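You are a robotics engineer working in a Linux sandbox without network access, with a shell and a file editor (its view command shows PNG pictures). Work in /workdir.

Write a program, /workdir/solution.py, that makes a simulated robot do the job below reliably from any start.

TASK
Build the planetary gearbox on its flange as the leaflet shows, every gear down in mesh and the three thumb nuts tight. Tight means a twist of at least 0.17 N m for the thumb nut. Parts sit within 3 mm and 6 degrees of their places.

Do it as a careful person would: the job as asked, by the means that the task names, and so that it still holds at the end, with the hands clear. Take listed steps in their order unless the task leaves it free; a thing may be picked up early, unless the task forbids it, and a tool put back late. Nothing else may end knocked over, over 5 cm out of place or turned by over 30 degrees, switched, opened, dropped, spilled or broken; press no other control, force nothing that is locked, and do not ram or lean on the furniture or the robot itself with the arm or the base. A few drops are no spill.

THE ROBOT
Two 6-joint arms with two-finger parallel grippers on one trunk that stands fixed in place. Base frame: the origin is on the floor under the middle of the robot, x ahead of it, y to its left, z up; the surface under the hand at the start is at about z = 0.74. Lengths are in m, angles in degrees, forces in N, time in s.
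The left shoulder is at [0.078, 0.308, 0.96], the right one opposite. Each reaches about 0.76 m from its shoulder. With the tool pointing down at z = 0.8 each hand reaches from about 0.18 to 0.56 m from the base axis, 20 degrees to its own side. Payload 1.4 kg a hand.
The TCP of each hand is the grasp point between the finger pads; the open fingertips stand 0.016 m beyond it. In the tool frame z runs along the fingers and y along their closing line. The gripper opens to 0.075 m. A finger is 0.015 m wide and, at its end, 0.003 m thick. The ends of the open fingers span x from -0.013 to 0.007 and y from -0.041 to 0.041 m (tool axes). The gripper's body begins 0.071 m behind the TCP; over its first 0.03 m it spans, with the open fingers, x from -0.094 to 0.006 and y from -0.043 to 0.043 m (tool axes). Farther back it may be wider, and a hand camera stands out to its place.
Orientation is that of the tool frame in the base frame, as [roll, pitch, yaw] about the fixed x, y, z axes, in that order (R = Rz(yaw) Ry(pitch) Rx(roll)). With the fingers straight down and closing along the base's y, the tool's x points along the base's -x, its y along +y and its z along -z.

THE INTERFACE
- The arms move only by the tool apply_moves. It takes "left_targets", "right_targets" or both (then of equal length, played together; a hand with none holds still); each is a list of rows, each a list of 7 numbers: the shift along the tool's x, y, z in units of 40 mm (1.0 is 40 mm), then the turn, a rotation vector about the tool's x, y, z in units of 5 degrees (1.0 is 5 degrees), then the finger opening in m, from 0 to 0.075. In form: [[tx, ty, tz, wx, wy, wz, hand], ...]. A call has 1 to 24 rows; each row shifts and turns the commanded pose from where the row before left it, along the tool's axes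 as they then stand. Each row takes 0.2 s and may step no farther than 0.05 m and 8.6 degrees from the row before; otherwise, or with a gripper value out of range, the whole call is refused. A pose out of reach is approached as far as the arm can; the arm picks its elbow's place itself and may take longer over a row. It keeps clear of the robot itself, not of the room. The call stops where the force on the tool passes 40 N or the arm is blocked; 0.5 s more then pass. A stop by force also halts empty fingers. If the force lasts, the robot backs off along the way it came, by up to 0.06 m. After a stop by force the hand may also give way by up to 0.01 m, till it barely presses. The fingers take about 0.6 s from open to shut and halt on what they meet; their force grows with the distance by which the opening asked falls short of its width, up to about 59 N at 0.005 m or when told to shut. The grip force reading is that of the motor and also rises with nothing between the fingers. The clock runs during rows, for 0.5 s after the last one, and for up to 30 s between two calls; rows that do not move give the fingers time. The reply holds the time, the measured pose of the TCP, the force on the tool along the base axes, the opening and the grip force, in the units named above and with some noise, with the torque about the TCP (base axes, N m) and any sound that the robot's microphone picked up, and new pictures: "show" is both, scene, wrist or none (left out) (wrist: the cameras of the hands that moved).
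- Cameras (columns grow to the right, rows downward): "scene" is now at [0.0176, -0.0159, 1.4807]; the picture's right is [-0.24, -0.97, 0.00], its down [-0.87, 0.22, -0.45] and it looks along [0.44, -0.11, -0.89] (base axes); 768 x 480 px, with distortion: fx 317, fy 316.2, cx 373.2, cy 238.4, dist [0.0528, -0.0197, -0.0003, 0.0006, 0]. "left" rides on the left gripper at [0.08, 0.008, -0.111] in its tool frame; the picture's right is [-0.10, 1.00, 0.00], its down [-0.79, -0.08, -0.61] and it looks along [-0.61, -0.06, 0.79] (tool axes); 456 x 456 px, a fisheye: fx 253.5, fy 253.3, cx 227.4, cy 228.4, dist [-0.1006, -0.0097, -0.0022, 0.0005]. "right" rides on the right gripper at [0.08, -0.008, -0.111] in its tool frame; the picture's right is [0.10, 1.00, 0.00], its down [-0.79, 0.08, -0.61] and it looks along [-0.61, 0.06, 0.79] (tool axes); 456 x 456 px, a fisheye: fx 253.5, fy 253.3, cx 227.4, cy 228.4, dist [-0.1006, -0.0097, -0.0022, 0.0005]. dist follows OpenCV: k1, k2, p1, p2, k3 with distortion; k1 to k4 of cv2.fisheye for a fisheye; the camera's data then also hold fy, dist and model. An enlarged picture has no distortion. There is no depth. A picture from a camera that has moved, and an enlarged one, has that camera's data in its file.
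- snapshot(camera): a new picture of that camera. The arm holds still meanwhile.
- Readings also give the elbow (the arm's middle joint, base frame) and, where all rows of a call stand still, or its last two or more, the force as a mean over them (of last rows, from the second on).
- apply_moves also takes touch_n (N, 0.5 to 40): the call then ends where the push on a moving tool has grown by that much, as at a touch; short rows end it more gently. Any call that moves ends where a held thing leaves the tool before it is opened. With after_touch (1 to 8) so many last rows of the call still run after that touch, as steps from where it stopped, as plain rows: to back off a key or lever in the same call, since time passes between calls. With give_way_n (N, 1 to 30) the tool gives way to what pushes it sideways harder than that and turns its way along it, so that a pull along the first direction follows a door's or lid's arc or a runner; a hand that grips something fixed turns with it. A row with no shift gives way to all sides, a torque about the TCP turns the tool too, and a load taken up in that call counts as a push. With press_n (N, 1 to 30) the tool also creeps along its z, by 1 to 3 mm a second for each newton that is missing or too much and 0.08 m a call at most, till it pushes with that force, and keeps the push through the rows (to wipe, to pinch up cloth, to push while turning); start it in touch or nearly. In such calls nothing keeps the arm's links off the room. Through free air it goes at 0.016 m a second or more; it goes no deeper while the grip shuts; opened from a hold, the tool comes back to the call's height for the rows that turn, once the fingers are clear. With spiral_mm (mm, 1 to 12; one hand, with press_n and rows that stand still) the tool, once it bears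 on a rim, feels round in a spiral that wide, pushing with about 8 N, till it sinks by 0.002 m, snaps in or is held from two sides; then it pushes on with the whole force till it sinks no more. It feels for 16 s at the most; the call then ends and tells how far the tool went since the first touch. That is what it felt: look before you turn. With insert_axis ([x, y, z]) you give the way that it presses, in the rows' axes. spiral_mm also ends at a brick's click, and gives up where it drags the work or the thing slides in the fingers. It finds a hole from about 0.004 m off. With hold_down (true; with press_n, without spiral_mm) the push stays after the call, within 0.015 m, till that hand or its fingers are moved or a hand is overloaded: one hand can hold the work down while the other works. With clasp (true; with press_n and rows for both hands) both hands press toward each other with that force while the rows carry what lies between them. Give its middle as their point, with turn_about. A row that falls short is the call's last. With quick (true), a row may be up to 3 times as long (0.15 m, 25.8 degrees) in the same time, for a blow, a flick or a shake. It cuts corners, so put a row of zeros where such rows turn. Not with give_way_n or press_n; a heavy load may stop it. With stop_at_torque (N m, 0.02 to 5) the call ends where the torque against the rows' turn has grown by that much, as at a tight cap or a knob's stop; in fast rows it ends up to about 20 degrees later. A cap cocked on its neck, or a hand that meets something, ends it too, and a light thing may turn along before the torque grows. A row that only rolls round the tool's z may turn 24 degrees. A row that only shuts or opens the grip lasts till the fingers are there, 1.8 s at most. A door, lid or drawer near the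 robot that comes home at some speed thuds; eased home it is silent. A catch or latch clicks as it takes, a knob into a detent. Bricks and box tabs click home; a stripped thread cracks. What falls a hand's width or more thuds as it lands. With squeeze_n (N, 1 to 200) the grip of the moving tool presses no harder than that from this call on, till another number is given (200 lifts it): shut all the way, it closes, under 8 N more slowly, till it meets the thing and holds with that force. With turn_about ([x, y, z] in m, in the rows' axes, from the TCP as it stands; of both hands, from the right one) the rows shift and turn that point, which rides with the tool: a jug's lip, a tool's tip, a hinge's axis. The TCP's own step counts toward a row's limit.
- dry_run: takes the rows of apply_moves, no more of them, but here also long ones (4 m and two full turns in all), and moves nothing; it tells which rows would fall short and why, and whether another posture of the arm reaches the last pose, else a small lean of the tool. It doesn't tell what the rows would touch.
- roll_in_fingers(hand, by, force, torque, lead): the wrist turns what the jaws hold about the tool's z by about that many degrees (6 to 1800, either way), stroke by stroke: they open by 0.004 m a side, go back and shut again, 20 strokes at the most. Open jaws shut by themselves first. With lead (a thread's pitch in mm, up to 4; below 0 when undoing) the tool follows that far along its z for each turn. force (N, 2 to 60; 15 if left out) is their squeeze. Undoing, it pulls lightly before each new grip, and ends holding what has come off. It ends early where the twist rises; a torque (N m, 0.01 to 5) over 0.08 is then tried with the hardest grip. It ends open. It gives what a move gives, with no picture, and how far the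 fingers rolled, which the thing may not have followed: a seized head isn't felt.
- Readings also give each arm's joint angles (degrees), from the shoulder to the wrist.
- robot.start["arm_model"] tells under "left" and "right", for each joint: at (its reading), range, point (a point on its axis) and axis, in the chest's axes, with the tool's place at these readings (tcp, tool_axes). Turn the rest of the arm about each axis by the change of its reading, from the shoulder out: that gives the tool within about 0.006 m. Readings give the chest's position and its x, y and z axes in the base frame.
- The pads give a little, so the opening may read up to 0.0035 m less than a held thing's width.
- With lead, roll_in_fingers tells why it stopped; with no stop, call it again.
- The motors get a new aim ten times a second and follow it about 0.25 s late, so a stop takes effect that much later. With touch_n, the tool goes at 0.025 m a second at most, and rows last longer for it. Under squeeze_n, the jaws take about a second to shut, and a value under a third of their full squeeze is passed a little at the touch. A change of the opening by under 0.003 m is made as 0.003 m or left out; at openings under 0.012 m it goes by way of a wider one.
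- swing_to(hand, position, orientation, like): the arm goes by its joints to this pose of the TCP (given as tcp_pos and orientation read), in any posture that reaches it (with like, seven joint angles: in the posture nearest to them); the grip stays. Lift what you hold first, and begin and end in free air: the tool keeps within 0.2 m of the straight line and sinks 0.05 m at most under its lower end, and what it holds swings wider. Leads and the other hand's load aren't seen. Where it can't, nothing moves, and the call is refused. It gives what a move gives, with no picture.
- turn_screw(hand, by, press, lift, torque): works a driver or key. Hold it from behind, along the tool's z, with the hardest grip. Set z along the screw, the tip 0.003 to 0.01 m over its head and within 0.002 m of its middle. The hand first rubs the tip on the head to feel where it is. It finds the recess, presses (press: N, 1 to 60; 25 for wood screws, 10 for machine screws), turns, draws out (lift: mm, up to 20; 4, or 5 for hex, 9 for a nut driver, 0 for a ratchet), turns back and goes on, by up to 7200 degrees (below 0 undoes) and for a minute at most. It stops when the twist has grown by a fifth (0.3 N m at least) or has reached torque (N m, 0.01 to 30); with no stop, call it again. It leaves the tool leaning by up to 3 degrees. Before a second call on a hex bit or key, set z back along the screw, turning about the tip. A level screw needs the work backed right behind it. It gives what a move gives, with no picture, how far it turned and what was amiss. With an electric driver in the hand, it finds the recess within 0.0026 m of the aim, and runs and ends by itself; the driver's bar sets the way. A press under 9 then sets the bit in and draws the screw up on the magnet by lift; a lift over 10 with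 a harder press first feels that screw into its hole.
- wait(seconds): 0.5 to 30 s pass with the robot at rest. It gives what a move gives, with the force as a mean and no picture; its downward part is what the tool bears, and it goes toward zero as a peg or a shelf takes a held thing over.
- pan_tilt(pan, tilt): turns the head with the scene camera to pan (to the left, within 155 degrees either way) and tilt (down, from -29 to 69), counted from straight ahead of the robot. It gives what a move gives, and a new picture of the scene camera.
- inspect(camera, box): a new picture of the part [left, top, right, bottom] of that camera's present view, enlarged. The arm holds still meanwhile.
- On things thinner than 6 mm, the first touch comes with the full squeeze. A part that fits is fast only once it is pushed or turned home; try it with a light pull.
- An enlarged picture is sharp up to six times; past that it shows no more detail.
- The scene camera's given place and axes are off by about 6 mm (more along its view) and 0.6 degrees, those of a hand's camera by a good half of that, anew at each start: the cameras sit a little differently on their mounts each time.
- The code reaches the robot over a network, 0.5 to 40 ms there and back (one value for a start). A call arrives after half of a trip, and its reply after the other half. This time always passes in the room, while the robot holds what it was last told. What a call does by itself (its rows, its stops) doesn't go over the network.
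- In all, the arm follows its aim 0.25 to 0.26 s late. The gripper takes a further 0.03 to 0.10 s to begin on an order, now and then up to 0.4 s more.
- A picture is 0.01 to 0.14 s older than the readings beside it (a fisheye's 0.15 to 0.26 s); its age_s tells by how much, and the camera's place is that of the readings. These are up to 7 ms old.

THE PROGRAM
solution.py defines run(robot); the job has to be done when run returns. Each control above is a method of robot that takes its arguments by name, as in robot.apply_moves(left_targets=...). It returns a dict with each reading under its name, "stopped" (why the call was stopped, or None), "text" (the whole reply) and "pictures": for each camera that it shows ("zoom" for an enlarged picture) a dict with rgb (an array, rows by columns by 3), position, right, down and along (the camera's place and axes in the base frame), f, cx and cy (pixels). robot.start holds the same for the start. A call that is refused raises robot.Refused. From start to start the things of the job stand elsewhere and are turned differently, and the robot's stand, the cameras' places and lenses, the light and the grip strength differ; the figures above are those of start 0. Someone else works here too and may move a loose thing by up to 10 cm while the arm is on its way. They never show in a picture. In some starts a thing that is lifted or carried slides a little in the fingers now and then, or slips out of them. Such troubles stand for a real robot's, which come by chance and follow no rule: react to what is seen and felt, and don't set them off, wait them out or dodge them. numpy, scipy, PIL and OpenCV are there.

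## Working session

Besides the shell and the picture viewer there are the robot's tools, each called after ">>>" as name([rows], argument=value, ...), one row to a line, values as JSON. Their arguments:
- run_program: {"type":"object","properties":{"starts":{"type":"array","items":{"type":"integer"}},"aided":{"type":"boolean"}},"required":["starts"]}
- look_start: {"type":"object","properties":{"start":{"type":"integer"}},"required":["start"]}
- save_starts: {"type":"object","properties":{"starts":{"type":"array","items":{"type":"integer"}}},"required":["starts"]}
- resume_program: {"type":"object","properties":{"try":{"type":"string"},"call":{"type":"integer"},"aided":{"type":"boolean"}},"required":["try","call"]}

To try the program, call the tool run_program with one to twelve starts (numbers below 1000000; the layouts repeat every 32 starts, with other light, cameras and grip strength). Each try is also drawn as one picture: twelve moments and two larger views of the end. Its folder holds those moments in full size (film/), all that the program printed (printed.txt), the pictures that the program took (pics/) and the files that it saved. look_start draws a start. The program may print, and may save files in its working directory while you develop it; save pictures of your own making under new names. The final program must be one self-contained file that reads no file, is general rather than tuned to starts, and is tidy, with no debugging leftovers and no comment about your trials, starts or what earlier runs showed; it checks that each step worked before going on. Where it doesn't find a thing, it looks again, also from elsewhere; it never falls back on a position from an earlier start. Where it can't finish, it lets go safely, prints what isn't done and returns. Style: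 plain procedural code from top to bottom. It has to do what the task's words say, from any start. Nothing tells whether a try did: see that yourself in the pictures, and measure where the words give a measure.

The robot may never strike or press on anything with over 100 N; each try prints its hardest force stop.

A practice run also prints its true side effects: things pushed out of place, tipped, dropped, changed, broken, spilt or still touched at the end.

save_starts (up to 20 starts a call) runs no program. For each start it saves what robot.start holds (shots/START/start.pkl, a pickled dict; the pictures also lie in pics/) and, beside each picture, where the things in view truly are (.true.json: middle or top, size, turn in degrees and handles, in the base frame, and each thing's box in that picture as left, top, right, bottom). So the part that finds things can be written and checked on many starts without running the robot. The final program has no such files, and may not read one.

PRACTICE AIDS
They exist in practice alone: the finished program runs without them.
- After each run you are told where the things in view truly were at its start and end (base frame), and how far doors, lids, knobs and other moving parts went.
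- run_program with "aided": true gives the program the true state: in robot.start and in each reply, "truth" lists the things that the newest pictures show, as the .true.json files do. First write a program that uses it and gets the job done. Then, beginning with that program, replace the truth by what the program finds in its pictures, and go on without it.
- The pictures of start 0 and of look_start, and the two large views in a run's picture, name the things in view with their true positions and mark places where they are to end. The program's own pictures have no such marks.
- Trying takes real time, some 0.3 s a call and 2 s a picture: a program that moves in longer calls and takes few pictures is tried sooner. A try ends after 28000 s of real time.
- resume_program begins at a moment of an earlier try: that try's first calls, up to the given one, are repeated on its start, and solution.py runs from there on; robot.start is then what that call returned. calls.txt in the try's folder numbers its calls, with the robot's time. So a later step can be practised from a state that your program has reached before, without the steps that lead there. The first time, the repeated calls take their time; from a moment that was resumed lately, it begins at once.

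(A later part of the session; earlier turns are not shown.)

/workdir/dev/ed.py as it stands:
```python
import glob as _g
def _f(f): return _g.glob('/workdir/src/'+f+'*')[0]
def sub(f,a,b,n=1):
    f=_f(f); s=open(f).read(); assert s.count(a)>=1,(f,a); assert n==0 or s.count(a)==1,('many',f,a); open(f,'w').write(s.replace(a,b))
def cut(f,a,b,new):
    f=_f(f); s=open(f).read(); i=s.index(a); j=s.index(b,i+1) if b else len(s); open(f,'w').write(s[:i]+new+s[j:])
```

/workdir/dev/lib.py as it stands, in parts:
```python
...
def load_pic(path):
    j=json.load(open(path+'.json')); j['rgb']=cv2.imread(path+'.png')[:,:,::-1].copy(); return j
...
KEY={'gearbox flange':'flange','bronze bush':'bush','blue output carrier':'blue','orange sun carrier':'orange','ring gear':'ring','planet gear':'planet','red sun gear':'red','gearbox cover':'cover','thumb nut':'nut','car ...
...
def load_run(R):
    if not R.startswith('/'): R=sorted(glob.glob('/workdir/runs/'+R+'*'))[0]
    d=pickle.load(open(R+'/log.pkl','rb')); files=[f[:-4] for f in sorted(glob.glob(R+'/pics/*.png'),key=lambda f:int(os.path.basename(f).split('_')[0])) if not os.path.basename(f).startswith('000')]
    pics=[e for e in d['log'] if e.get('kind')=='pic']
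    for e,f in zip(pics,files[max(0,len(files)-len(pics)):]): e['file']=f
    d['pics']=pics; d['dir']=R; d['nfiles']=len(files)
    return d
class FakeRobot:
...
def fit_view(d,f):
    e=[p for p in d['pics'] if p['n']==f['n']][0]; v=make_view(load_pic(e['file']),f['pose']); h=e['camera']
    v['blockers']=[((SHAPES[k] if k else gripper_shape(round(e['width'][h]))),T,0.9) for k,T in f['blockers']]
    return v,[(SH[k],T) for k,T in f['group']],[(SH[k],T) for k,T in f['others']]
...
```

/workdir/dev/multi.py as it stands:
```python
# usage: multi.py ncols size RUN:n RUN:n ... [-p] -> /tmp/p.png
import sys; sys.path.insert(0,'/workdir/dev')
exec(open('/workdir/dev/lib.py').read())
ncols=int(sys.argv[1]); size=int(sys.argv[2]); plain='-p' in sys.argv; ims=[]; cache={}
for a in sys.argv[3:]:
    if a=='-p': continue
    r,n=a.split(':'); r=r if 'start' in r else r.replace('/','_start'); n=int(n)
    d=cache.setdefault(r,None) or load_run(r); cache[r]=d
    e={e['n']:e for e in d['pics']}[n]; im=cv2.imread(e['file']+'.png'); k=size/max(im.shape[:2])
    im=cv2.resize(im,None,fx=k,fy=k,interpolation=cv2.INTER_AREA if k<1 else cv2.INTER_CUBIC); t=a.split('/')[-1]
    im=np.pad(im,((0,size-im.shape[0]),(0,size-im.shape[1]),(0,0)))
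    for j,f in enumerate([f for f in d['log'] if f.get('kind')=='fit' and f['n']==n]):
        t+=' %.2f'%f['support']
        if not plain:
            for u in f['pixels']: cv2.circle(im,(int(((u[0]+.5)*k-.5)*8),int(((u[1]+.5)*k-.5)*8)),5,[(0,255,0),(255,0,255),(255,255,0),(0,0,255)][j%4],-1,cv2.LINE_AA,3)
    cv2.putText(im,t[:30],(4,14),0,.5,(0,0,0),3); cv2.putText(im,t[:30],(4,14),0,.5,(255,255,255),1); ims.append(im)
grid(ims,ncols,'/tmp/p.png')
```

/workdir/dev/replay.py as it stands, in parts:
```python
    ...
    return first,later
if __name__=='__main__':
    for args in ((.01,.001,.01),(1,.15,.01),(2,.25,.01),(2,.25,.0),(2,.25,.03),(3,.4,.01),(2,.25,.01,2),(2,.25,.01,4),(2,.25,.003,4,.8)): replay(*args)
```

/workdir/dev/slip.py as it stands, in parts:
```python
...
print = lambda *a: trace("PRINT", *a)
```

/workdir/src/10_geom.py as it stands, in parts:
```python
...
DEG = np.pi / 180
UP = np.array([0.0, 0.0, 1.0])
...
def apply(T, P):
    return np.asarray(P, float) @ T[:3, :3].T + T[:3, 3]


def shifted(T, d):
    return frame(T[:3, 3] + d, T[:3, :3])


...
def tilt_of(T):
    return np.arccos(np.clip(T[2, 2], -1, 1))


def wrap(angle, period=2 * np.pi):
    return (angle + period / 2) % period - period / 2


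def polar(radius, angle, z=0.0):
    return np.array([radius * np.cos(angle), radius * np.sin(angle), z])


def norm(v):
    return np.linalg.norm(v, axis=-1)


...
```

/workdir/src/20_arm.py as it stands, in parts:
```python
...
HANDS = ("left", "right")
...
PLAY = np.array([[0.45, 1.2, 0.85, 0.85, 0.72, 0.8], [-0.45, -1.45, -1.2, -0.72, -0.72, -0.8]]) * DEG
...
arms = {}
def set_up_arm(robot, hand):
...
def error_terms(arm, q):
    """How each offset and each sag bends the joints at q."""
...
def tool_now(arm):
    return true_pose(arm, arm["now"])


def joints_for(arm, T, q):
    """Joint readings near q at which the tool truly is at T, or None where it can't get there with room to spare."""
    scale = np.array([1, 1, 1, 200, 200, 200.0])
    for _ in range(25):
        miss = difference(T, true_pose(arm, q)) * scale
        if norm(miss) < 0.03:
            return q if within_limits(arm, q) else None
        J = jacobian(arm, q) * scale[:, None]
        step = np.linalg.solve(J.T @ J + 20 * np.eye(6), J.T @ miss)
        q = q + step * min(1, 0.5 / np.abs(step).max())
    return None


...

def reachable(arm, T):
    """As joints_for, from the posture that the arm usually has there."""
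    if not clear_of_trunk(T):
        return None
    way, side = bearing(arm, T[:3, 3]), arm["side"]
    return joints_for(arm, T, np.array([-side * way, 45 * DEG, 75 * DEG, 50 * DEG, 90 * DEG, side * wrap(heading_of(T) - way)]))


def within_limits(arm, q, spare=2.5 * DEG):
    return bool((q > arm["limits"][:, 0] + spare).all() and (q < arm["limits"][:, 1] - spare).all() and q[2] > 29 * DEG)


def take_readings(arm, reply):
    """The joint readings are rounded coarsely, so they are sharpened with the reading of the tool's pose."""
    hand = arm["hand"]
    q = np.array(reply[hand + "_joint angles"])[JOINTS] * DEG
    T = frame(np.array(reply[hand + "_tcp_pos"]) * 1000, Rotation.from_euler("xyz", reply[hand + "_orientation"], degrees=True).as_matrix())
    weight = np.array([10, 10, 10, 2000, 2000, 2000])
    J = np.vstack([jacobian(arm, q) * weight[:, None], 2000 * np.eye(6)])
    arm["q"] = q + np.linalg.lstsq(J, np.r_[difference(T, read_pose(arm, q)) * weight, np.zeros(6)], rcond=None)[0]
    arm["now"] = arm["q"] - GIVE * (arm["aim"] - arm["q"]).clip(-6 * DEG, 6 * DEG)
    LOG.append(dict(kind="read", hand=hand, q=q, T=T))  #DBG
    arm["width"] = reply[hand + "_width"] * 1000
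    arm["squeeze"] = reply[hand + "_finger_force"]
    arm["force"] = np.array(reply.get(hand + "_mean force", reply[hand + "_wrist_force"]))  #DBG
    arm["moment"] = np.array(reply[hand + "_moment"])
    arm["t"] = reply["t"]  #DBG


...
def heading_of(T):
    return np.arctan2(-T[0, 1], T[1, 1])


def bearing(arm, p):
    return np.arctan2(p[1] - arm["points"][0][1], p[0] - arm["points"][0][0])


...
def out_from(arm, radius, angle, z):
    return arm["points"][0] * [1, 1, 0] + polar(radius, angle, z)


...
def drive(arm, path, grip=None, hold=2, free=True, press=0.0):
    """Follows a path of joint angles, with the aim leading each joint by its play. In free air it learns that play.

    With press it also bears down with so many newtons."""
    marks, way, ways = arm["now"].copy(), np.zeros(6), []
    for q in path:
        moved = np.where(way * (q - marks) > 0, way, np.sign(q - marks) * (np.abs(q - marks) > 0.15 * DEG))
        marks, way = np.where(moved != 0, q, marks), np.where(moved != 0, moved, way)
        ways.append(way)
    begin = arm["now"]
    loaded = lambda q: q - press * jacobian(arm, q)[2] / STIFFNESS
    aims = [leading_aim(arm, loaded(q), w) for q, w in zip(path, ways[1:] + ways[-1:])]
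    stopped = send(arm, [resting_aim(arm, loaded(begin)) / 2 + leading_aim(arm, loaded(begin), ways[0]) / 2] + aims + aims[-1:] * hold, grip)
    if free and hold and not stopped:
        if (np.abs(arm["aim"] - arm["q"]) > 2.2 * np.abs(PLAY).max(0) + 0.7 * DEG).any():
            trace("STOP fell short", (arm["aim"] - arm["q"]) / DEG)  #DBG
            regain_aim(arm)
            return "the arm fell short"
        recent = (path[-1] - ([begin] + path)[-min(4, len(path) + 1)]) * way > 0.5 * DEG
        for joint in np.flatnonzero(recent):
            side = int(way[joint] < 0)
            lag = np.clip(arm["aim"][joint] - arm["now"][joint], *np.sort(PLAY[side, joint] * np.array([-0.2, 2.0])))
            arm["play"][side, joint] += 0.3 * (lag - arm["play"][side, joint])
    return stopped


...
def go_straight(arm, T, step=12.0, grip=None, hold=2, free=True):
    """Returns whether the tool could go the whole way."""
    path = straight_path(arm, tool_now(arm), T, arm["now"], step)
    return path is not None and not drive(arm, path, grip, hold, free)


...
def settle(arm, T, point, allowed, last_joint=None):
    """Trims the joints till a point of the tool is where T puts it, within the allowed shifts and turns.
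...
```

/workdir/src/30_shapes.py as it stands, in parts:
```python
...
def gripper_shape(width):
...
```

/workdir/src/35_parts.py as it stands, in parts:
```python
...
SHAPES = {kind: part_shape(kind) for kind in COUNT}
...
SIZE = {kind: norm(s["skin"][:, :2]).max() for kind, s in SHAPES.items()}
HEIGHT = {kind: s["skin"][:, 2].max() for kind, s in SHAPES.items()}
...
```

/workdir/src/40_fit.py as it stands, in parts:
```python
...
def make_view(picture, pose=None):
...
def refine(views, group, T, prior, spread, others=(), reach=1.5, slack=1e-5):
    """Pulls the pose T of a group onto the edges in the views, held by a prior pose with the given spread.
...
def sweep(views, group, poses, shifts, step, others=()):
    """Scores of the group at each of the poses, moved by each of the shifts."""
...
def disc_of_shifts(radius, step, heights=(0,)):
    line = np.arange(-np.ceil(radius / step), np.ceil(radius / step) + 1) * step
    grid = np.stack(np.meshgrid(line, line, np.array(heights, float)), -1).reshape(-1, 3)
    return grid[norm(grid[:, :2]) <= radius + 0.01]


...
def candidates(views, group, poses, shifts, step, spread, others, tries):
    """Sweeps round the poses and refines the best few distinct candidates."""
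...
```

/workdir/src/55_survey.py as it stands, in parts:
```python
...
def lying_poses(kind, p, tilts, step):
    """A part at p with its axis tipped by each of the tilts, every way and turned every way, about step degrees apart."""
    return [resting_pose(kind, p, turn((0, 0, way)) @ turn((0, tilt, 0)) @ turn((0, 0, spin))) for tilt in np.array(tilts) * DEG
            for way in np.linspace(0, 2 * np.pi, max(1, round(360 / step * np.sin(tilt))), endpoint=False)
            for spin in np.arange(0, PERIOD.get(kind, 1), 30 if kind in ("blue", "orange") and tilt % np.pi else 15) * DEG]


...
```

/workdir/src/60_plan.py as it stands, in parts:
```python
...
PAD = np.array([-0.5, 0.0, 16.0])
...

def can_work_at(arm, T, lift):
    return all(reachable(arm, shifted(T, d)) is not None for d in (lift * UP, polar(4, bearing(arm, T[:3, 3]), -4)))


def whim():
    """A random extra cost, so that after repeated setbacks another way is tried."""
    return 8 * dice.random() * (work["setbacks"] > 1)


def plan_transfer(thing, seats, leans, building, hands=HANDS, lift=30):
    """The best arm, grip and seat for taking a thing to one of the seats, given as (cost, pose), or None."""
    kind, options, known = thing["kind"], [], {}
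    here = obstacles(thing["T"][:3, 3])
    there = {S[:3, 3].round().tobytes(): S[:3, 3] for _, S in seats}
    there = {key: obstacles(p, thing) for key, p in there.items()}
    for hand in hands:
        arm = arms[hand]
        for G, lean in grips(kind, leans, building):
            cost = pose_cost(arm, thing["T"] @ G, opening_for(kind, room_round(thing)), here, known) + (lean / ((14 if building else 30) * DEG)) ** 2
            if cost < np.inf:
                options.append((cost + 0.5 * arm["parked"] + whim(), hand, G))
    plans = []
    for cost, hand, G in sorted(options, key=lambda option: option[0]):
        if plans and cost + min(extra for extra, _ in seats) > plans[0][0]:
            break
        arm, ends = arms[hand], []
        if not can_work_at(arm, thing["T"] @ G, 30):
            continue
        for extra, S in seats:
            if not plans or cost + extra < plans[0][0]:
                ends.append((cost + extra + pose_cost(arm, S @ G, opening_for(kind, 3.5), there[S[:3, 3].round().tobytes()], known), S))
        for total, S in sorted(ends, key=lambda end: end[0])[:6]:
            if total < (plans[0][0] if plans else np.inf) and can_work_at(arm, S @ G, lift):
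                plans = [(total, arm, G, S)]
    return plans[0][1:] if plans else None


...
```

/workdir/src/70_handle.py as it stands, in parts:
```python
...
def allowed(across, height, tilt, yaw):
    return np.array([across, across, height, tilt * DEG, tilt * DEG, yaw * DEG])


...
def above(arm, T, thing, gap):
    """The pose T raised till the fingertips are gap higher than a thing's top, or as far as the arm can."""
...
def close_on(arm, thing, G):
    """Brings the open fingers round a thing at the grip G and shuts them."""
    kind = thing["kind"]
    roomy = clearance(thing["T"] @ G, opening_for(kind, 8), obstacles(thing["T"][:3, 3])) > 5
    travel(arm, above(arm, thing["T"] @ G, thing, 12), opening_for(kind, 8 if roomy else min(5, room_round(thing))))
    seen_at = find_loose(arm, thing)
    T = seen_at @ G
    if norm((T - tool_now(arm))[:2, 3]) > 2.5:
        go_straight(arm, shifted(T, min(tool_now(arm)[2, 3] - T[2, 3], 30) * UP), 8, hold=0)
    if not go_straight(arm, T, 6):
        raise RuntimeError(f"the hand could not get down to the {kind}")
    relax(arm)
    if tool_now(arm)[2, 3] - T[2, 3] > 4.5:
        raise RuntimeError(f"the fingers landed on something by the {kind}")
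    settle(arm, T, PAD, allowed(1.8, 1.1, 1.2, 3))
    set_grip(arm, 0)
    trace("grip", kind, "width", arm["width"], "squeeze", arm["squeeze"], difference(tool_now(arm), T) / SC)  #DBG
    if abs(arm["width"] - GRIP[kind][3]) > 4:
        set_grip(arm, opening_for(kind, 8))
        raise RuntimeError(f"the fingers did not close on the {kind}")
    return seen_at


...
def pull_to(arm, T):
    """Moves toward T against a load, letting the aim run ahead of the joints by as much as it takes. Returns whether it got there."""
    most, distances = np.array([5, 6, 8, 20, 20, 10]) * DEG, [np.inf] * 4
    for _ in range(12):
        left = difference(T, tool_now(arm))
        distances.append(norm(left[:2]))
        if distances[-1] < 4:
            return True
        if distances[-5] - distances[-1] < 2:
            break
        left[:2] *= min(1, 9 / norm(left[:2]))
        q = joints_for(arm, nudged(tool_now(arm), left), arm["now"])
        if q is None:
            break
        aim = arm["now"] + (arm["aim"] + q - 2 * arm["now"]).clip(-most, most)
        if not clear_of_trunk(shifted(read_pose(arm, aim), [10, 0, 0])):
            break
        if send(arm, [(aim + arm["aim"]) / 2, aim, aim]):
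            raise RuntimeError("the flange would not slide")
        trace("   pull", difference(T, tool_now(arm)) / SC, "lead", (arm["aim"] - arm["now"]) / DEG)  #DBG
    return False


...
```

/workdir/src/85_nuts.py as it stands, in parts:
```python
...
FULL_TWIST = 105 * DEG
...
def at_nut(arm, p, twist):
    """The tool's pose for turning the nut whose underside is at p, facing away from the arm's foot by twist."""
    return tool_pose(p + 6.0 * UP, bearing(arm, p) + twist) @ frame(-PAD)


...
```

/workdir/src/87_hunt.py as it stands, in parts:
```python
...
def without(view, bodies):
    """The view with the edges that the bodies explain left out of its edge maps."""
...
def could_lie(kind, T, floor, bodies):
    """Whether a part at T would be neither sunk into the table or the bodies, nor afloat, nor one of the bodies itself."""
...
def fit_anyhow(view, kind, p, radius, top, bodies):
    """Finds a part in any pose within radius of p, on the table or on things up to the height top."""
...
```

```bash
cd /workdir; cat dev/t_any.py; python3 dev/multi.py 3 400 025/33:61 025/33:97 025/32:121 025/34:52 025/41:195 025/42:425
```

```text
import sys; sys.path.insert(0,'/workdir/dev')
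exec(open('/workdir/dev/lib.py').read())
d=load_run('023_start'+sys.argv[1])
for f in fits_of(d,None,'seated')[:15]:
    k=f['group'][0][0]
    if k!='ring': continue
    v,g,o=fit_view(d,f); o=[(s,T.copy()) for s,T in o]; p=np.r_[f['T'][:2,3]+[12,-9],o[0][1][2,3]]; top=max(20,f['T'][2,3]-740+10)
    t=time.time(); T,sup=fit_anyhow(v,k,p,65,top,o); dt=time.time()-t
    t=time.time(); T2,sup2=fit_anyhow(v,k,p,65,top,o+[(g[0][0],f['T'])]); dt2=time.time()-t
    print(k,'sup %.2f'%sup,None if T is None else (difference(T,f['T'])/SC)[:3],'tilt %.0f'%(0 if T is None else tilt_of(T)/DEG),'%.0fs'%dt,'could',could_lie(k,f['T'],p[2],o),'| absent: %.2f %.0fs'%(sup2,dt2),flush=True)
```

View /tmp/p.png

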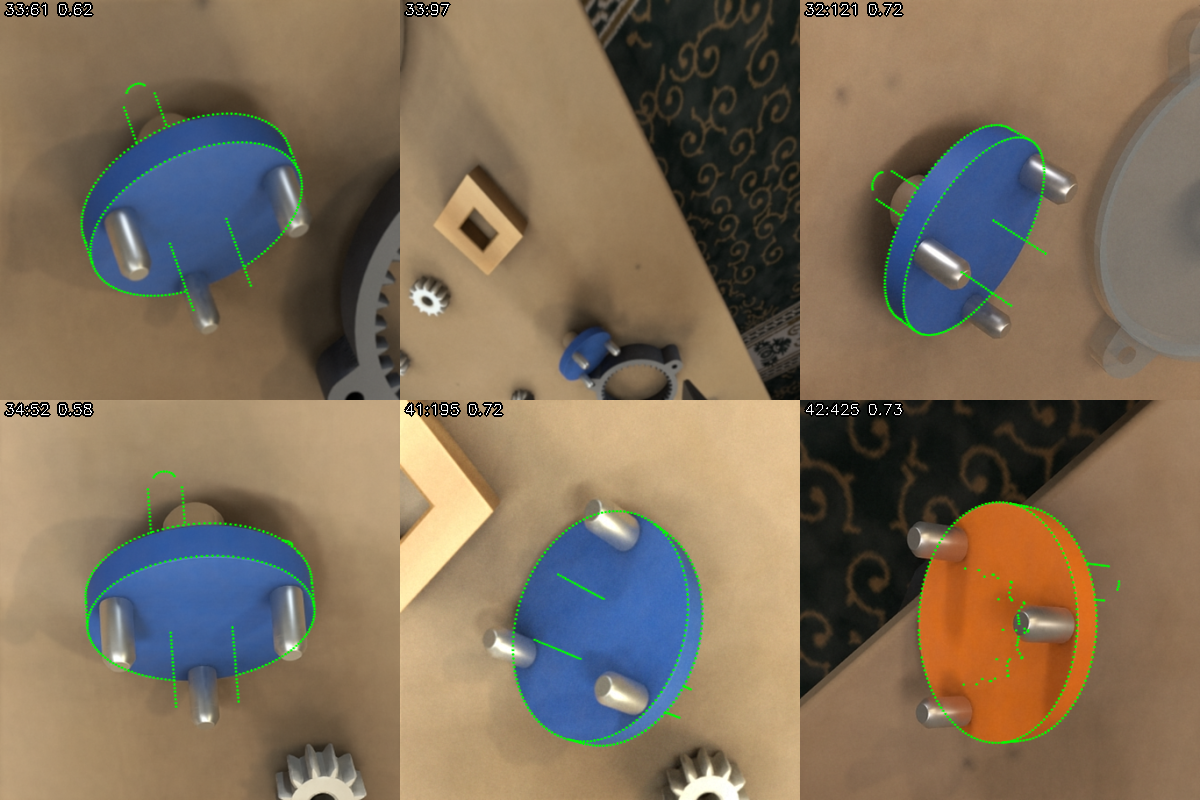

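```bash
cd /workdir; cat > dev/t_hunt.py <<'E'
import sys; sys.path.insert(0,'/workdir/dev')
exec(open('/workdir/dev/lib.py').read())
def hunts(run):
    d=load_run(run)
    for f in d['log']:
        if f.get('kind')=='hunt':
            e=[p for p in d['pics'] if p['n']==f['n']][0]
            yield d,f,e
def hunt_view(d,f,e):
    v=make_view(load_pic(e['file']),f['pose']); v['blockers']=[(gripper_shape(round(e['width'][e['camera']])),f['blockers'][0][1],0.9)]
    return v,[(SHAPES[k],T) for k,T in f['bodies']]
if __name__=='__main__':
  for a in sys.argv[1:]:
    run,ns=a.split(':'); ns=[int(n) for n in ns.split(',')]
    for d,f,e in hunts(run.replace('/','_start')):
        if f['n'] not in ns: continue
        v,b=hunt_view(d,f,e); k=f['what']; t=time.time()
        T,s=fit_anyhow(v,k,f['p'],f['radius'],f['top'],b)
        print(run,f['n'],k,'was %.2f'%f['support'],None if f['T'] is None else int(tilt_of(f['T'])/DEG),'now %.2f'%s,None if T is None else (int(tilt_of(T)/DEG),apply(T,UP*HEIGHT[k]/2)),'%.0fs'%(time.time()-t),[(t['tilt'],np.array(t['centre'])*1000) for t in e['truth'] if KEY.get(t['name'])==k and norm(np.array(t['centre'][:2])*1000-f['p'][:2])<130],flush=True)
E
cat > /tmp/a.py <<'E'
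exec(open('/workdir/dev/t_hunt.py').read().split("if __name__")[0])
for d,f,e in hunts('025_start34'):
    if f['n']==51: break
v,b=hunt_view(d,f,e); k='blue'; group=[(SHAPES[k],np.eye(4))]; step=2.5; top=f['top']; p=f['p']
shifts = disc_of_shifts(f['radius'], step, np.linspace(0, top, int(top * SIZE[k] / step / 250 + 1.7)))
print(len(shifts),set(shifts[:,2]),p)
v=without(v,b); loose=allowed(10,25,15,15)
poses=lying_poses(k,p,np.arange(1,9)*22.5,22.5); print(len(poses))
sc=sweep([v],group,poses,shifts,step)
for i in np.argsort(-sc.max(1))[:14]: print(int(tilt_of(poses[i])/DEG),'%.2f'%sc[i].max(),shifts[sc[i].argmax()])
for T,s,_ in candidates([v],group,poses,shifts,step,loose,b,16):
    T2,s2,_=refine([v],group,T,T,loose,b); print(int(tilt_of(T)/DEG),'%.2f %.2f'%(s,s2),apply(T2,UP*23),could_lie(k,T2,p[2],b))
E
python3 /tmp/a.py
```

```text
4242 {np.float64(0.0), np.float64(20.0)} [356.35 393.55 740.  ]
328
135 0.58 [25.   7.5  0. ]
135 0.55 [25.   7.5  0. ]
135 0.55 [22.5  7.5  0. ]
135 0.53 [25.   7.5  0. ]
157 0.52 [22.5  7.5  0. ]
157 0.52 [22.5 10.   0. ]
157 0.52 [20. 10.  0.]
45 0.52 [20.   7.5  0. ]
157 0.52 [20. 10.  0.]
22 0.52 [22.5  7.5  0. ]
157 0.52 [20. 10.  0.]
157 0.52 [22.5 10.   0. ]
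157 0.52 [22.5 10.   0. ]
157 0.51 [25.   7.5  0. ]
135 0.67 0.67 [381.72 402.   765.89] True
135 0.65 0.65 [381.75 402.01 765.75] False
160 0.47 0.47 [378.62 401.95 767.47] True
160 0.42 0.41 [379.27 403.69 767.2 ] True
154 0.39 0.39 [374.93 403.73 771.42] True
45 0.41 0.42 [373.98 400.56 769.11] True
160 0.44 0.44 [374.24 403.16 785.03] False
139 0.55 0.54 [372.61 401.22 786.57] False
21 0.44 0.44 [379.19 401.59 762.01] True
153 0.46 0.46 [382.11 401.64 768.85] True
172 0.49 0.49 [383.58 404.01 749.52] False
157 0.44 0.44 [379.6  401.67 760.18] True
172 0.48 0.45 [383.57 404.   749.5 ] False
172 0.45 0.45 [383.58 404.01 749.41] False
172 0.45 0.48 [383.56 404.03 749.52] False
155 0.39 0.38 [378.87 403.71 773.01] True
```

```bash
cd /workdir; awk '$1>405 && $1<470' runs/025_start36/log.txt | cut -c1-170; for s in 34 42 43 33 40; do grep -B2 -E "is not where it was.*note_found" runs/025_start$s/log.txt | grep -E "HUNT|find " | cut -c1-150 | head -6; grep -B3 -E "is not where it was.*note_found" runs/025_start$s/log.txt | grep -E "HUNT" | cut -c1-150 | head -6; done
```

```text
 410.6 p59  hold blue sup 0.86 change [ 0.03 -0.04 -0.02 -0.15 -0.07 -0.08] tilt 0.72
 410.6 p60  locate left flange sup 0.85 miss [ 0.21  0.02  2.29 -0.41 -0.07  0.28] surprise 2.47 radius 12.19
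 410.6 p60     left [ 0.13 -0.21  1.92 -0.35 -0.05  0.  ] T [343.25  81.04] 92.95
 412.7 p60  SLIPPED blue [341.1  85.3 848.3] w 0.00
 417.2 p60  STOP/SOUND left the held thing left the tool []
 417.9 p60  PRINT Setback: the hand could not get down to the work
 417.9 p60  SETBACK the hand could not get down to the work ['run', 'do_next_piece', 'do_next_piece', 'build_next', 'fit_in', 'line_up']
 423.9 p60     travel left 0 0 0 spare 11.05 rows 4 [374.23  57.66 900.  ]
 426.9 p61  locate left flange sup 0.61 miss [ 0.04 -0.64 -0.96 -0.07  0.15 -0.03] surprise 2.57 radius 4.00
 426.9 p61     left [-0.01 -0.29  1.25 -0.33  0.09 -0.01] T [343.28  80.81] 92.92
 426.9 p62  HUNT blue [342.56  82.09] top 103.00 sup 0.70 [344.98  77.44 755.34] tilt 1.26
 426.9 p63  find blue 0.50 [ 2.08  0.36  4.21 -0.24 -3.19 19.94] tilt 2.05
 426.9 p63  PRINT Setback: the blue is not where it was
 426.9 p63  SETBACK the blue is not where it was ['run', 'do_next_piece', 'do_next_piece', 'find_again', 'hunt', 'note_found', 'find_loose', 'lose']
 431.8 p63     travel left 0 0 0 spare 34.37 rows 2 [377.03  52.9  900.  ]
 434.3 p64  locate left flange sup 0.61 miss [ 0.25 -0.17 -0.62 -0.07  0.08  0.17] surprise 2.06 radius 4.00
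 434.3 p64     left [ 0.15 -0.08  1.09 -0.38  0.11  0.07] T [343.35  80.79] 92.98
 434.3 p65  HUNT blue [345.48  77.5 ] top 103.00 sup 0.67 [345.35  78.36 755.75] tilt 1.39
 434.3 p66  find blue 0.50 [  0.55   0.32   4.62  -0.75   0.29 -40.18] tilt 1.15
 434.3 p66  PRINT Setback: the blue is not where it was
 434.3 p66  SETBACK the blue is not where it was ['run', 'do_next_piece', 'do_next_piece', 'find_again', 'hunt', 'note_found', 'find_loose', 'lose']
 439.2 p66     travel left 0 0 0 spare 34.71 rows 2 [377.4  53.5 900. ]
 441.7 p67  locate left flange sup 0.61 miss [-0.86  0.2  -0.19  0.02  0.12 -0.05] surprise 1.09 radius 4.00
 441.7 p67     left [-0.61  0.14  1.13 -0.31  0.19 -0.03] T [343.23  80.82] 92.97
 441.7 p68  HUNT blue [345.81  78.03] top 103.00 sup 0.66 [344.9   78.8  755.78] tilt 1.59
 441.7 p69  find blue 0.51 [  0.28  -0.19   5.89  -1.63   1.1  -42.29] tilt 0.72
 441.7 p69  PRINT Setback: the blue is not where it was
 441.7 p69  SETBACK the blue is not where it was ['run', 'do_next_piece', 'do_next_piece', 'find_again', 'hunt', 'note_found', 'find_loose', 'lose']
 446.6 p69     travel left 0 0 0 spare 34.53 rows 2 [376.56  53.6  900.  ]
 449.1 p70  locate left flange sup 0.59 miss [ 0.03  0.05 -0.16 -0.05  0.05  0.02] surprise 0.34 radius 4.00
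 449.1 p70     left [ 0.02  0.05  1.12 -0.37  0.13  0.02] T [343.24  80.83] 92.98
 449.1 p71  HUNT blue [345.    78.17] top 103.00 sup 0.86 [345.64  77.88 755.67] tilt 0.57
 449.1 p72  find blue 0.52 [ 2.57  0.07 -0.13 -0.39 -2.17 -1.77] tilt 2.23
 449.1 p72  PRINT Setback: the blue is not where it was
 449.1 p72  SETBACK the blue is not where it was ['run', 'do_next_piece', 'do_next_piece', 'find_again', 'hunt', 'note_found', 'find_loose', 'lose']
 454.0 p72     travel left 0 0 0 spare 34.17 rows 2 [377.28  53.57 900.  ]
 456.5 p73  locate left flange sup 0.61 miss [ 0.27  0.37 -0.18 -0.01  0.03 -0.03] surprise 0.59 radius 4.00
 456.5 p73     left [ 0.2   0.29  1.09 -0.33  0.12 -0.  ] T [343.27  80.87] 92.97
 456.5 p74  HUNT blue [345.69  78.1 ] top 103.00 sup 0.84 [345.42  77.73 755.5 ] tilt 1.56
 456.5 p75  find blue 0.52 [ 0.58  2.12  5.23  3.77 -0.33 19.76] tilt 2.29
 456.5 p75  PRINT Setback: the blue is not where it was
 456.5 p75  SETBACK the blue is not where it was ['run', 'do_next_piece', 'do_next_piece', 'find_again', 'hunt', 'note_found', 'find_loose', 'lose']
 461.3 p75     travel left 0 0 0 spare 34.80 rows 2 [377.33  53.75 900.  ]
 463.8 p76  locate left flange sup 0.61 miss [-0.39  0.48 -0.16  0.02  0.1  -0.01] surprise 0.76 radius 4.00
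 463.8 p76     left [-0.29  0.37  1.06 -0.31  0.2   0.  ] T [343.25  80.9 ] 92.98
 463.8 p77  HUNT blue [345.73  78.28] top 103.00 sup 0.83 [345.27  78.22 755.5 ] tilt 0.86
 463.8 p78  find blue 0.47 [ 1.35  0.55  1.28  0.67  0.02 -0.32] tilt 0.32
 463.8 p78  PRINT Setback: the blue is not where it was
 463.8 p78  SETBACK the blue is not where it was ['run', 'do_next_piece', 'do_next_piece', 'find_again', 'hunt', 'note_found', 'find_loose', 'lose']
 468.8 p78     travel left 0 0 0 spare 34.80 rows 2 [376.98  54.03 900.  ]
1875.7 p339 find planet 0.53 [-1.17  2.53  0.48  6.3   2.6  -5.59] tilt 85.62
1875.7 p338 HUNT planet [380.    69.75] top 80.00 sup 0.71 [330.59  50.96 776.74] tilt 84.50
1729.4 p586 find orange 0.47 [ 0.21  0.38 -1.8   0.07 -0.65  0.21] tilt 91.93
1750.2 p588 find orange 0.47 [-0.34  1.34 -0.1   0.16 -0.06 -0.35] tilt 88.64
1729.4 p585 HUNT orange [ 340.63 -346.39] top 20 sup 0.61 [ 313.61 -324.19  768.65] tilt 92.00
1750.2 p587 HUNT orange [ 313.53 -304.2 ] top 20 sup 0.63 [ 294.65 -295.76  763.81] tilt 88.79
 151.0 p28  find cover 0.51 [ 1.62  0.42  2.33  0.73 -1.41  1.02] tilt 7.42
 151.0 p27  HUNT cover [ 308.87 -460.68] top 20 sup 0.74 [ 312.75 -465.01  743.76] tilt 6.75
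 784.8 p164 find planet 0.49 [-9.71  2.37 -0.01 -5.21 -4.5  -4.97] tilt 40.54
 784.8 p163 HUNT planet [661.41 -92.7 ] top 20 sup 0.90 [635.15 -87.49 750.04] tilt 44.98
```

```bash
cd /workdir; python3 dev/multi.py 4 330 025/36:63 025/36:72 025/36:78 025/34:339 025/42:586 025/33:28 025/40:164 025/40:163
```

```text
(no output)
```

View /tmp/p.png

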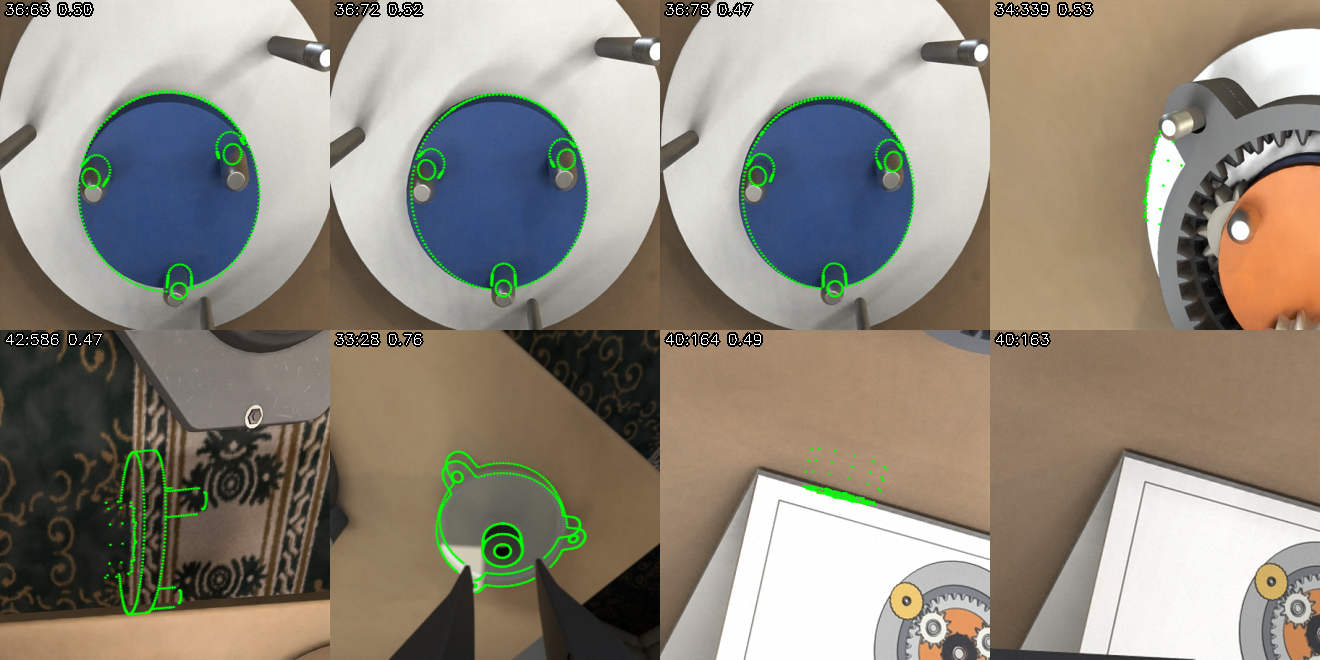

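```bash
cd /workdir; grep -B9 -m1 "the work is out of reach \[" runs/025_start39/log.txt | cut -c1-170; grep -B9 -m1 "SETBACK the hand could not get down to the work" runs/025_start38/log.txt | cut -c1-170; cat > /tmp/a.py <<'E'
exec(open('/workdir/dev/lib.py').read())
for run,key in (('025_start39','SETBACK the work is out of reach'),('025_start38','SETBACK the hand could not get down to the work')):
    d=load_run(run); t=float([l for l in open(d['dir']+'/log.txt') if key in l][0].split()[0])
    mv=[e for e in d['log'] if e.get('kind')=='move' and e['t']<=t]
    for e in mv[-3:]: print(e['hand'],e['t'],e['q']/DEG,e['stopped'])
for s in range(32,44):
    d=load_run('025_start%d'%s); e=d['pics'][-1]
    arms.clear()
    for h in HANDS: set_up_arm(FakeRobot(d['start']),h); arms[h]['errors']=e['errors'][h]
    o=[]
    for h in HANDS:
        a=arms[h]; p=out_from(a,320,0,827)
        qs=[reachable(a,at_nut(a,p,tw)) for tw in (-FULL_TWIST,FULL_TWIST)]
        o.append((a['errors'][:6]/DEG,[None if q is None else round(q[5]/DEG) for q in qs]))
    print(s,o)
E
python3 /tmp/a.py
```

```text
 297.2 p49  locate left flange sup 0.89 miss [-1.35 -2.26  2.01 -0.18  0.2   0.35] surprise 1.46 radius 14.29
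 297.2 p49     left [-0.15 -0.21  1.33 -0.12  0.14 -0.01] T [ 377.46 -102.43] -99.76
 303.0 p50  hold bush sup 0.96 change [-0.13 -0.05  0.1  -0.06  0.22 -0.  ] tilt 0.93
 303.0 p51  locate left flange sup 0.84 miss [ 0.3  -1.86  0.33  0.03  0.09  0.24] surprise 5.60 radius 4.53
 303.0 p51     left [-0.22 -0.6   0.75 -0.14  0.15  0.02] T [ 377.34 -103.35] -99.73
 305.9 p52  hold bush sup 0.96 change [ 0.01  0.01 -0.01  0.    0.01 -0.  ] tilt 0.38
 305.9 p53  locate left flange sup 0.89 miss [ 1.   -0.57  0.26  0.02  0.08  0.29] surprise 4.78 radius 4.00
 305.9 p53     left [ 0.49 -0.24  0.72 -0.15  0.16  0.12] T [ 377.41 -103.6 ] -99.64
 305.9 p53  PRINT Setback: the work is out of reach
 305.9 p53  SETBACK the work is out of reach ['run', 'do_next_piece', 'do_next_piece', 'build_next', 'fit_in', 'line_up']
 607.7 p100    settled 2 [ 0.95  0.26  0.93  0.03 -0.44 -0.01]
 609.3 p100 grip orange width 56.50 squeeze 60.00 [-0.87 -0.44 -0.87 -0.03  0.43 -0.01]
 612.4 p101 hold orange sup 0.86 change [ 0.13 -0.23 -0.13 -0.86  0.13 -0.07] tilt 1.06
 613.3 p101    travel right 75 0 0 spare 0.70 rows 19 [363.1   70.67 897.72]
 619.8 p102 hold orange sup 0.87 change [-0.03  0.    0.02  0.01  0.14  0.04] tilt 1.37
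 619.8 p103 locate right flange sup 0.85 miss [-0.49  0.4  -0.14  0.4   0.35 -0.02] surprise 2.86 radius 13.13
 619.8 p103    left [-0.15  0.18 -0.15  0.31  0.29 -0.  ] T [371.38  81.25] 56.49
 619.8 p103    carrier 0.73 [ 0.21 -0.22  0.04 -0.15 -0.03  0.33]
 619.8 p103 PRINT Setback: the hand could not get down to the work
 619.8 p103 SETBACK the hand could not get down to the work ['run', 'do_next_piece', 'do_next_piece', 'build_next', 'fit_in', 'line_up']
left 303.0 [44.91 71.98 34.29 77.89 87.86 83.82] None
left 305.0 [45.1  74.38 29.5  79.71 88.69 83.8 ] None
left 305.9 [44.85 74.03 30.13 79.32 88.63 83.78] None
right 612.4 [ -5.88  11.07 135.23  26.53  90.76   0.41] None
right 618.9 [ 52.08  60.98  29.47  82.37  88.08 -10.37] None
right 619.8 [ 52.04  62.44  24.22  84.7   88.15 -10.32] None
32 [(array([-0.79, -0.57, -0.2 ,  0.12, -1.8 ,  0.61]), [-96, 98]), (array([ 0.3 , -0.76,  0.24, -0.86,  1.7 ,  2.04]), [93, -101])]
33 [(array([-0.37, -0.5 ,  0.12, -1.25,  0.1 , -2.39]), [-95, 100]), (array([ 0.63, -0.81, -0.64, -1.56,  0.47, -0.27]), [98, -97])]
34 [(array([ 0.  , -0.34, -1.01, -2.61,  0.2 ,  1.69]), [-100, 96]), (array([ 0.3 , -0.45,  0.44, -1.31, -0.76,  0.25]), [99, -96])]
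35 [(array([ 0.03, -0.63,  0.31, -2.52, -0.01, -0.82]), [-97, 98]), (array([ 0.27, -0.55,  0.19, -1.78,  0.41, -0.75]), [98, -97])]
36 [(array([ 0.79, -0.51,  0.25, -2.3 ,  1.56, -2.2 ]), [-95, 99]), (array([-0.61, -0.18,  0.25,  1.01, -0.26, -1.94]), [99, -95])]
37 [(array([-0.58,  0.07, -0.15,  5.08,  0.12, -0.73]), [-96, 97]), (array([-0.05, -0.75, -0.18, -0.7 , -1.18, -2.71]), [100, -94])]
38 [(array([-0.76,  0.05, -0.14,  1.33, -3.05, -2.91]), [-95, 99]), (array([ 0.16, -0.75,  0.63, -0.93, -0.22,  1.34]), [97, -97])]
39 [(array([ 0.76,  0.16, -1.81, -2.94,  1.68, -3.15]), [-94, 101]), (array([-0.23,  0.17, -0.19,  1.52, -0.73, -1.64]), [99, -95])]
40 [(array([-0.39,  0.06, -0.73, -1.  , -2.93,  3.82]), [-101, 94]), (array([-0.91, -0.1 , -0.69,  2.83,  0.15, -0.94]), [99, -96])]
41 [(array([-1.14, -0.49, -0.85, -1.52, -3.98,  2.28]), [-97, 98]), (array([ 0.08, -0.32, -0.39, -0.5 ,  0.16, -2.93]), [99, -95])]
42 [(array([-0.36, -0.19,  0.49, -0.26,  0.36,  2.49]), [-100, 94]), (array([-0.31,  0.54, -0.44,  4.19,  0.26, -0.02]), [97, -95])]
43 [(array([ 0.45, -0.87,  0.18, -2.  ,  2.69,  2.57]), [-99, 96]), (array([ 0.14, -0.77,  0.34, -0.72, -0.15,  2.34]), [94, -101])]
```

```bash
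cd /workdir; cp -r src old/src_run025; cat > /tmp/e.py <<'E'
exec(open('/workdir/dev/ed.py').read())
sub('20','def joints_for(arm, T, q):','def joints_for(arm, T, q, spare=2 * DEG):')
sub('20','return q if within_limits(arm, q) else None','return q if within_limits(arm, q, spare) else None')
sub('20','def reachable(arm, T):','def reachable(arm, T, spare=2 * DEG):')
sub('20','side * wrap(heading_of(T) - way)]))','side * wrap(heading_of(T) - way)]), spare)')
cut('20','def within_limits','def take_readings','''def within_limits(arm, q, spare):
    """Whether the readings q and the true angles both are within the joints' ranges, with the elbow well bent."""
    both = np.array([q, q + error_terms(arm, q) @ arm["errors"][:11]])
    return bool((both > arm["limits"][:, 0] + spare).all() and (both < arm["limits"][:, 1] - spare).all() and q[2] > 26 * DEG + spare)


''')
sub('20','> 2.2 * np.abs(PLAY).max(0) + 0.7 * DEG','> 2.4 * np.abs(PLAY).max(0) + 0.9 * DEG')
cut('60','def can_work_at','def whim','''def can_work_at(arm, T, lift, slack=4):
    """Whether the arm reaches T and the pose lift above it, even if they turn out to lie slack farther off."""
    out = polar(slack, bearing(arm, T[:3, 3]))
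    return all(reachable(arm, shifted(T, d), 4 * DEG) is not None for d in (out + lift * UP, out - 4 * UP, -out))


''')
sub('60','can_work_at(arm, S @ G, lift):','can_work_at(arm, S @ G, lift, 8 if building else 4):')
sub('70','''        go_straight(arm, shifted(T, min(tool_now(arm)[2, 3] - T[2, 3], 30) * UP), 8, hold=0)
''','''        go_straight(arm, above(arm, T, thing, 7), 8)
''')
sub('70','''    if tool_now(arm)[2, 3] - T[2, 3] > 4.5:
        raise RuntimeError(f"the fingers landed on something by the {kind}")
    settle(arm, T, PAD, allowed(1.8, 1.1, 1.2, 3))
''','''    if tool_now(arm)[2, 3] - T[2, 3] < 8:
        settle(arm, T, PAD, allowed(1.8, 1.1, 1.2, 3))
    if tool_now(arm)[2, 3] - T[2, 3] > 4:
        raise RuntimeError(f"the fingers landed on something by the {kind}")
''')
sub('70','''[np.inf] * 4
    for _ in range(12):''','''[np.inf] * 10
    for _ in range(18):''')
sub('70','distances[-5] - distances[-1] < 2','distances[-11] - distances[-1] < 2')
E
python3 /tmp/e.py; grep -n "pull" runs/025_start43/log.txt | head -24 | cut -c1-150; head -12 runs/025_start42/log.txt | cut -c1-160; cat dev/t_survey.py
```

```text
100: 204.3 p38     pull [-39.34  -1.04  -0.43  -0.38   0.86   0.2 ] lead [ 0.33 -0.68  1.22  0.18  0.02  0.19]
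101: 205.5 p38     pull [-38.15   0.39  -0.63  -0.57   1.58   0.68] lead [ 0.87 -0.39  1.04  1.76 -0.07  0.05]
102: 206.6 p38     pull [-38.25   0.54  -0.85  -0.21   1.84   0.58] lead [ 1.2  -0.3   1.38  3.13 -0.61 -0.2 ]
103: 207.7 p38     pull [-38.38   0.28  -0.92  -0.07   2.04   0.54] lead [ 1.4  -0.11  1.59  4.66 -1.36 -0.52]
129: 248.3 p48     pull [-39.16  -2.07  -0.34  -0.31   0.66  -0.12] lead [ 0.3  -0.96  1.01  0.34  0.23  0.5 ]
130: 249.4 p48     pull [-38.75  -1.15  -0.34  -0.81   1.44   0.9 ] lead [ 0.91 -1.36  1.16  2.23  0.11  0.23]
131: 250.5 p48     pull [-31.75  -0.18  -0.53  -0.08   0.62   0.52] lead [ 0.99 -1.27  0.93  2.91 -0.31 -0.05]
132: 251.6 p48     pull [-24.41   0.3   -0.43  -0.02   0.4    0.5 ] lead [ 1.04 -1.27  0.91  3.23 -0.67 -0.37]
133: 252.8 p48     pull [-16.29   0.16  -0.39   0.03   0.12   0.1 ] lead [ 1.06 -1.3   1.05  3.21 -0.79 -0.41]
134: 253.9 p48     pull [-5.59 -0.08 -0.61  0.02 -0.25 -0.26] lead [ 0.98 -1.07  0.96  2.86 -0.61 -0.3 ]
135: 255.0 p48     pull [-0.11  0.48 -0.71  0.03 -0.32 -0.25] lead [ 1.15 -1.04  1.25  2.31 -0.29  0.02]
137: 256.4 p49     pull [-31.82   1.93  -0.48   0.04  -0.11  -0.14] lead [ 1.3  -1.09  1.53  2.   -0.14  0.27]
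138: 257.5 p49     pull [-22.01   1.13  -0.46  -0.16   0.36   0.14] lead [ 1.14 -0.77  1.    2.55 -0.32  0.02]
139: 258.6 p49     pull [-15.21  -0.26  -0.67  -0.05   0.5    0.31] lead [ 1.06 -0.86  1.18  2.87 -0.72 -0.23]
140: 259.8 p49     pull [-8.99 -0.81 -0.64 -0.14  0.67  0.24] lead [ 1.07 -0.93  1.22  3.52 -1.06 -0.31]
141: 260.9 p49     pull [-3.21 -0.56 -0.82 -0.29  0.55  0.16] lead [ 1.26 -0.99  1.33  4.11 -1.12 -0.25]
143: 262.2 p50     pull [-31.46   7.72  -0.62  -0.22   0.28   0.13] lead [ 1.48 -0.83  1.15  4.51 -1.07 -0.17]
144: 263.3 p50     pull [-21.8    5.35  -0.94  -0.01   0.04   0.12] lead [ 1.32 -0.56  1.04  4.32 -1.21 -0.42]
145: 264.4 p50     pull [-14.7    2.5   -1.13   0.13   0.02  -0.09] lead [ 1.36 -0.65  1.58  3.85 -1.26 -0.26]
146: 265.6 p50     pull [-8.96  1.12 -1.05 -0.04 -0.05 -0.15] lead [ 1.82 -0.81  2.18  3.53 -0.94  0.29]
   8.9 p0      travel left 0 0 0 spare 187.60 rows 11 [161.53 517.61 960.  ]
  15.4 p0      travel right 0 0 0 spare 185.89 rows 12 [ 161.53 -517.41  960.  ]
  19.9 p21  SURVEY False missing {'flange': 1, 'bush': 1, 'blue': 1, 'orange': 1, 'ring': 2, 'planet': 6, 'red': 1, 'cover': 1, 'nut': 3, 'holder': 1, 'leaflet'
  19.9 p21  PRINT Setback: the flange was not found
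  19.9 p21  SETBACK the flange was not found ['run', 'do_next_piece', 'do_next_piece', 'find_again', 'survey']
  19.9 p42  SURVEY False missing {'flange': 1, 'bush': 1, 'blue': 1, 'orange': 1, 'ring': 2, 'planet': 6, 'red': 1, 'cover': 1, 'nut': 3, 'holder': 1, 'leaflet'
  19.9 p42  PRINT Setback: the flange was not found
  19.9 p42  SETBACK the flange was not found ['run', 'do_next_piece', 'do_next_piece', 'find_again', 'survey']
  19.9 p63  survey cover 0 [0.66 0.39 0.35 0.35 0.35 0.29 0.31 0.26 0.21]
  19.9 p63  survey ring 0 [0.74 0.49 0.21 0.31 0.28 0.31 0.34 0.23 0.32]
  19.9 p63  survey blue 0 [0.8]
  19.9 p63  survey blue 44.00 []
exec(open('/workdir/dev/lib.py').read())
import time
ims=[]
for R in sys.argv[1:]:
  for D in sorted(glob.glob('/workdir/runs/'+R+'*')):
    if not os.path.exists(D+'/log.pkl'): continue
    d=load_run(D); things.clear(); TXT.clear(); scene.update(lift=0.,edges=None); t0=time.time()
    views=[make_view(load_pic(f[:-4])) for f in sorted(glob.glob(D+'/pics/*.png'),key=lambda f:int(os.path.basename(f).split('_')[0]))[3:10]]
    find_table(views[0]); ok=read_survey(views)
    err=[]
    for t in d['pics'][0]['truth'] or []:
        k=KEY[t['name']]; c=np.array(t['centre'])*1000
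        if the(k): err.append(min((middle_of(x)[:2]-c[:2] for x in the(k)),key=norm))
    err=np.array(err or [[0,0]])
    print(D[14:],ok,'%.0fs'%(time.time()-t0),'missing',{k:missing(k) for k in COUNT if missing(k)},'lift %.1f'%scene['lift'],'err',err.mean(0),'spread %.1f'%norm(err-err.mean(0)).max())
    print('    ',' '.join(' '.join(l.split()[3:]) for l in TXT).replace('0.','.'))
    im=overlay(views[0],[([(SHAPES[x['kind']],I4)],x['T']) for x in things],k=2)
    for p in GRID[::2,::2][np.abs(room_to_edge(GRID[::2,::2]))<1.5]: cv2.circle(im,tuple((project(views[0],p)*2).astype(int).tolist()),1,(0,0,255))
    ims.append(cv2.resize(im[100:720,160:1400],None,fx=.52,fy=.52,interpolation=cv2.INTER_AREA))
grid(ims[:9],3,'/tmp/p.png')
```

```bash
cd /workdir; grep -E "FOUND (planet|red|nut|bush)" runs/02[45]_start*/log.txt | awk '{t=$NF; if (t>15) print}' | sed 's/runs.//; s/.log.txt//; s/_start/\//' | cut -c1-100 | head -50
```

```text
025/33:1442.8 p223 FOUND planet work [412.67 113.08 789.94] tilt 67.41
025/33:1485.4 p236 FOUND planet work [418.85 109.69 789.45] tilt 65.70
025/34:2415.2 p438 FOUND red work [319.7    5.83 765.53] tilt 107.41
025/34:2456.2 p449 FOUND red table [308.42 -38.72 771.57] tilt 118.46
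025/38:1112.1 p191 FOUND red work [376.59  94.7  816.25] tilt 83.84
025/40: 793.3 p166 FOUND planet table [627.84 -65.62 749.27] tilt 46.37
025/40:1223.0 p250 FOUND planet work [368.13  47.77 775.01] tilt 72.12
025/41: 453.3 p71  FOUND bush table [468.95 150.89 758.63] tilt 90.29
025/43:1211.9 p215 FOUND nut work [327.18 -97.24 837.66] tilt 19.43
```

```bash
cd /workdir; python3 dev/multi.py 4 380 025/33:223 025/33:236 025/34:438 025/34:449 025/38:191 025/40:250 025/41:71 025/43:215 -p; cp /tmp/p.png /tmp/p1.png;  python3 dev/multi.py 4 380 025/33:223 025/33:236 025/34:438 025/34:449 025/38:191 025/40:250 025/41:71 025/43:215; cat dev/multi.py
```

```text
# usage: multi.py ncols size RUN:n RUN:n ... [-p] -> /tmp/p.png
import sys; sys.path.insert(0,'/workdir/dev')
exec(open('/workdir/dev/lib.py').read())
ncols=int(sys.argv[1]); size=int(sys.argv[2]); plain='-p' in sys.argv; ims=[]; cache={}
for a in sys.argv[3:]:
    if a=='-p': continue
    r,n=a.split(':'); r=r if 'start' in r else r.replace('/','_start'); n=int(n)
    d=cache.setdefault(r,None) or load_run(r); cache[r]=d
    e={e['n']:e for e in d['pics']}[n]; im=cv2.imread(e['file']+'.png'); k=size/max(im.shape[:2])
    im=cv2.resize(im,None,fx=k,fy=k,interpolation=cv2.INTER_AREA if k<1 else cv2.INTER_CUBIC); t=a.split('/')[-1]
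    im=np.pad(im,((0,size-im.shape[0]),(0,size-im.shape[1]),(0,0)))
    for j,f in enumerate([f for f in d['log'] if f.get('kind')=='fit' and f['n']==n]):
        t+=' %.2f'%f['support']
        if not plain:
            for u in f['pixels']: cv2.circle(im,(int(((u[0]+.5)*k-.5)*8),int(((u[1]+.5)*k-.5)*8)),5,[(0,255,0),(255,0,255),(255,255,0),(0,0,255)][j%4],-1,cv2.LINE_AA,3)
    cv2.putText(im,t[:30],(4,14),0,.5,(0,0,0),3); cv2.putText(im,t[:30],(4,14),0,.5,(255,255,255),1); ims.append(im)
grid(ims,ncols,'/tmp/p.png')
```

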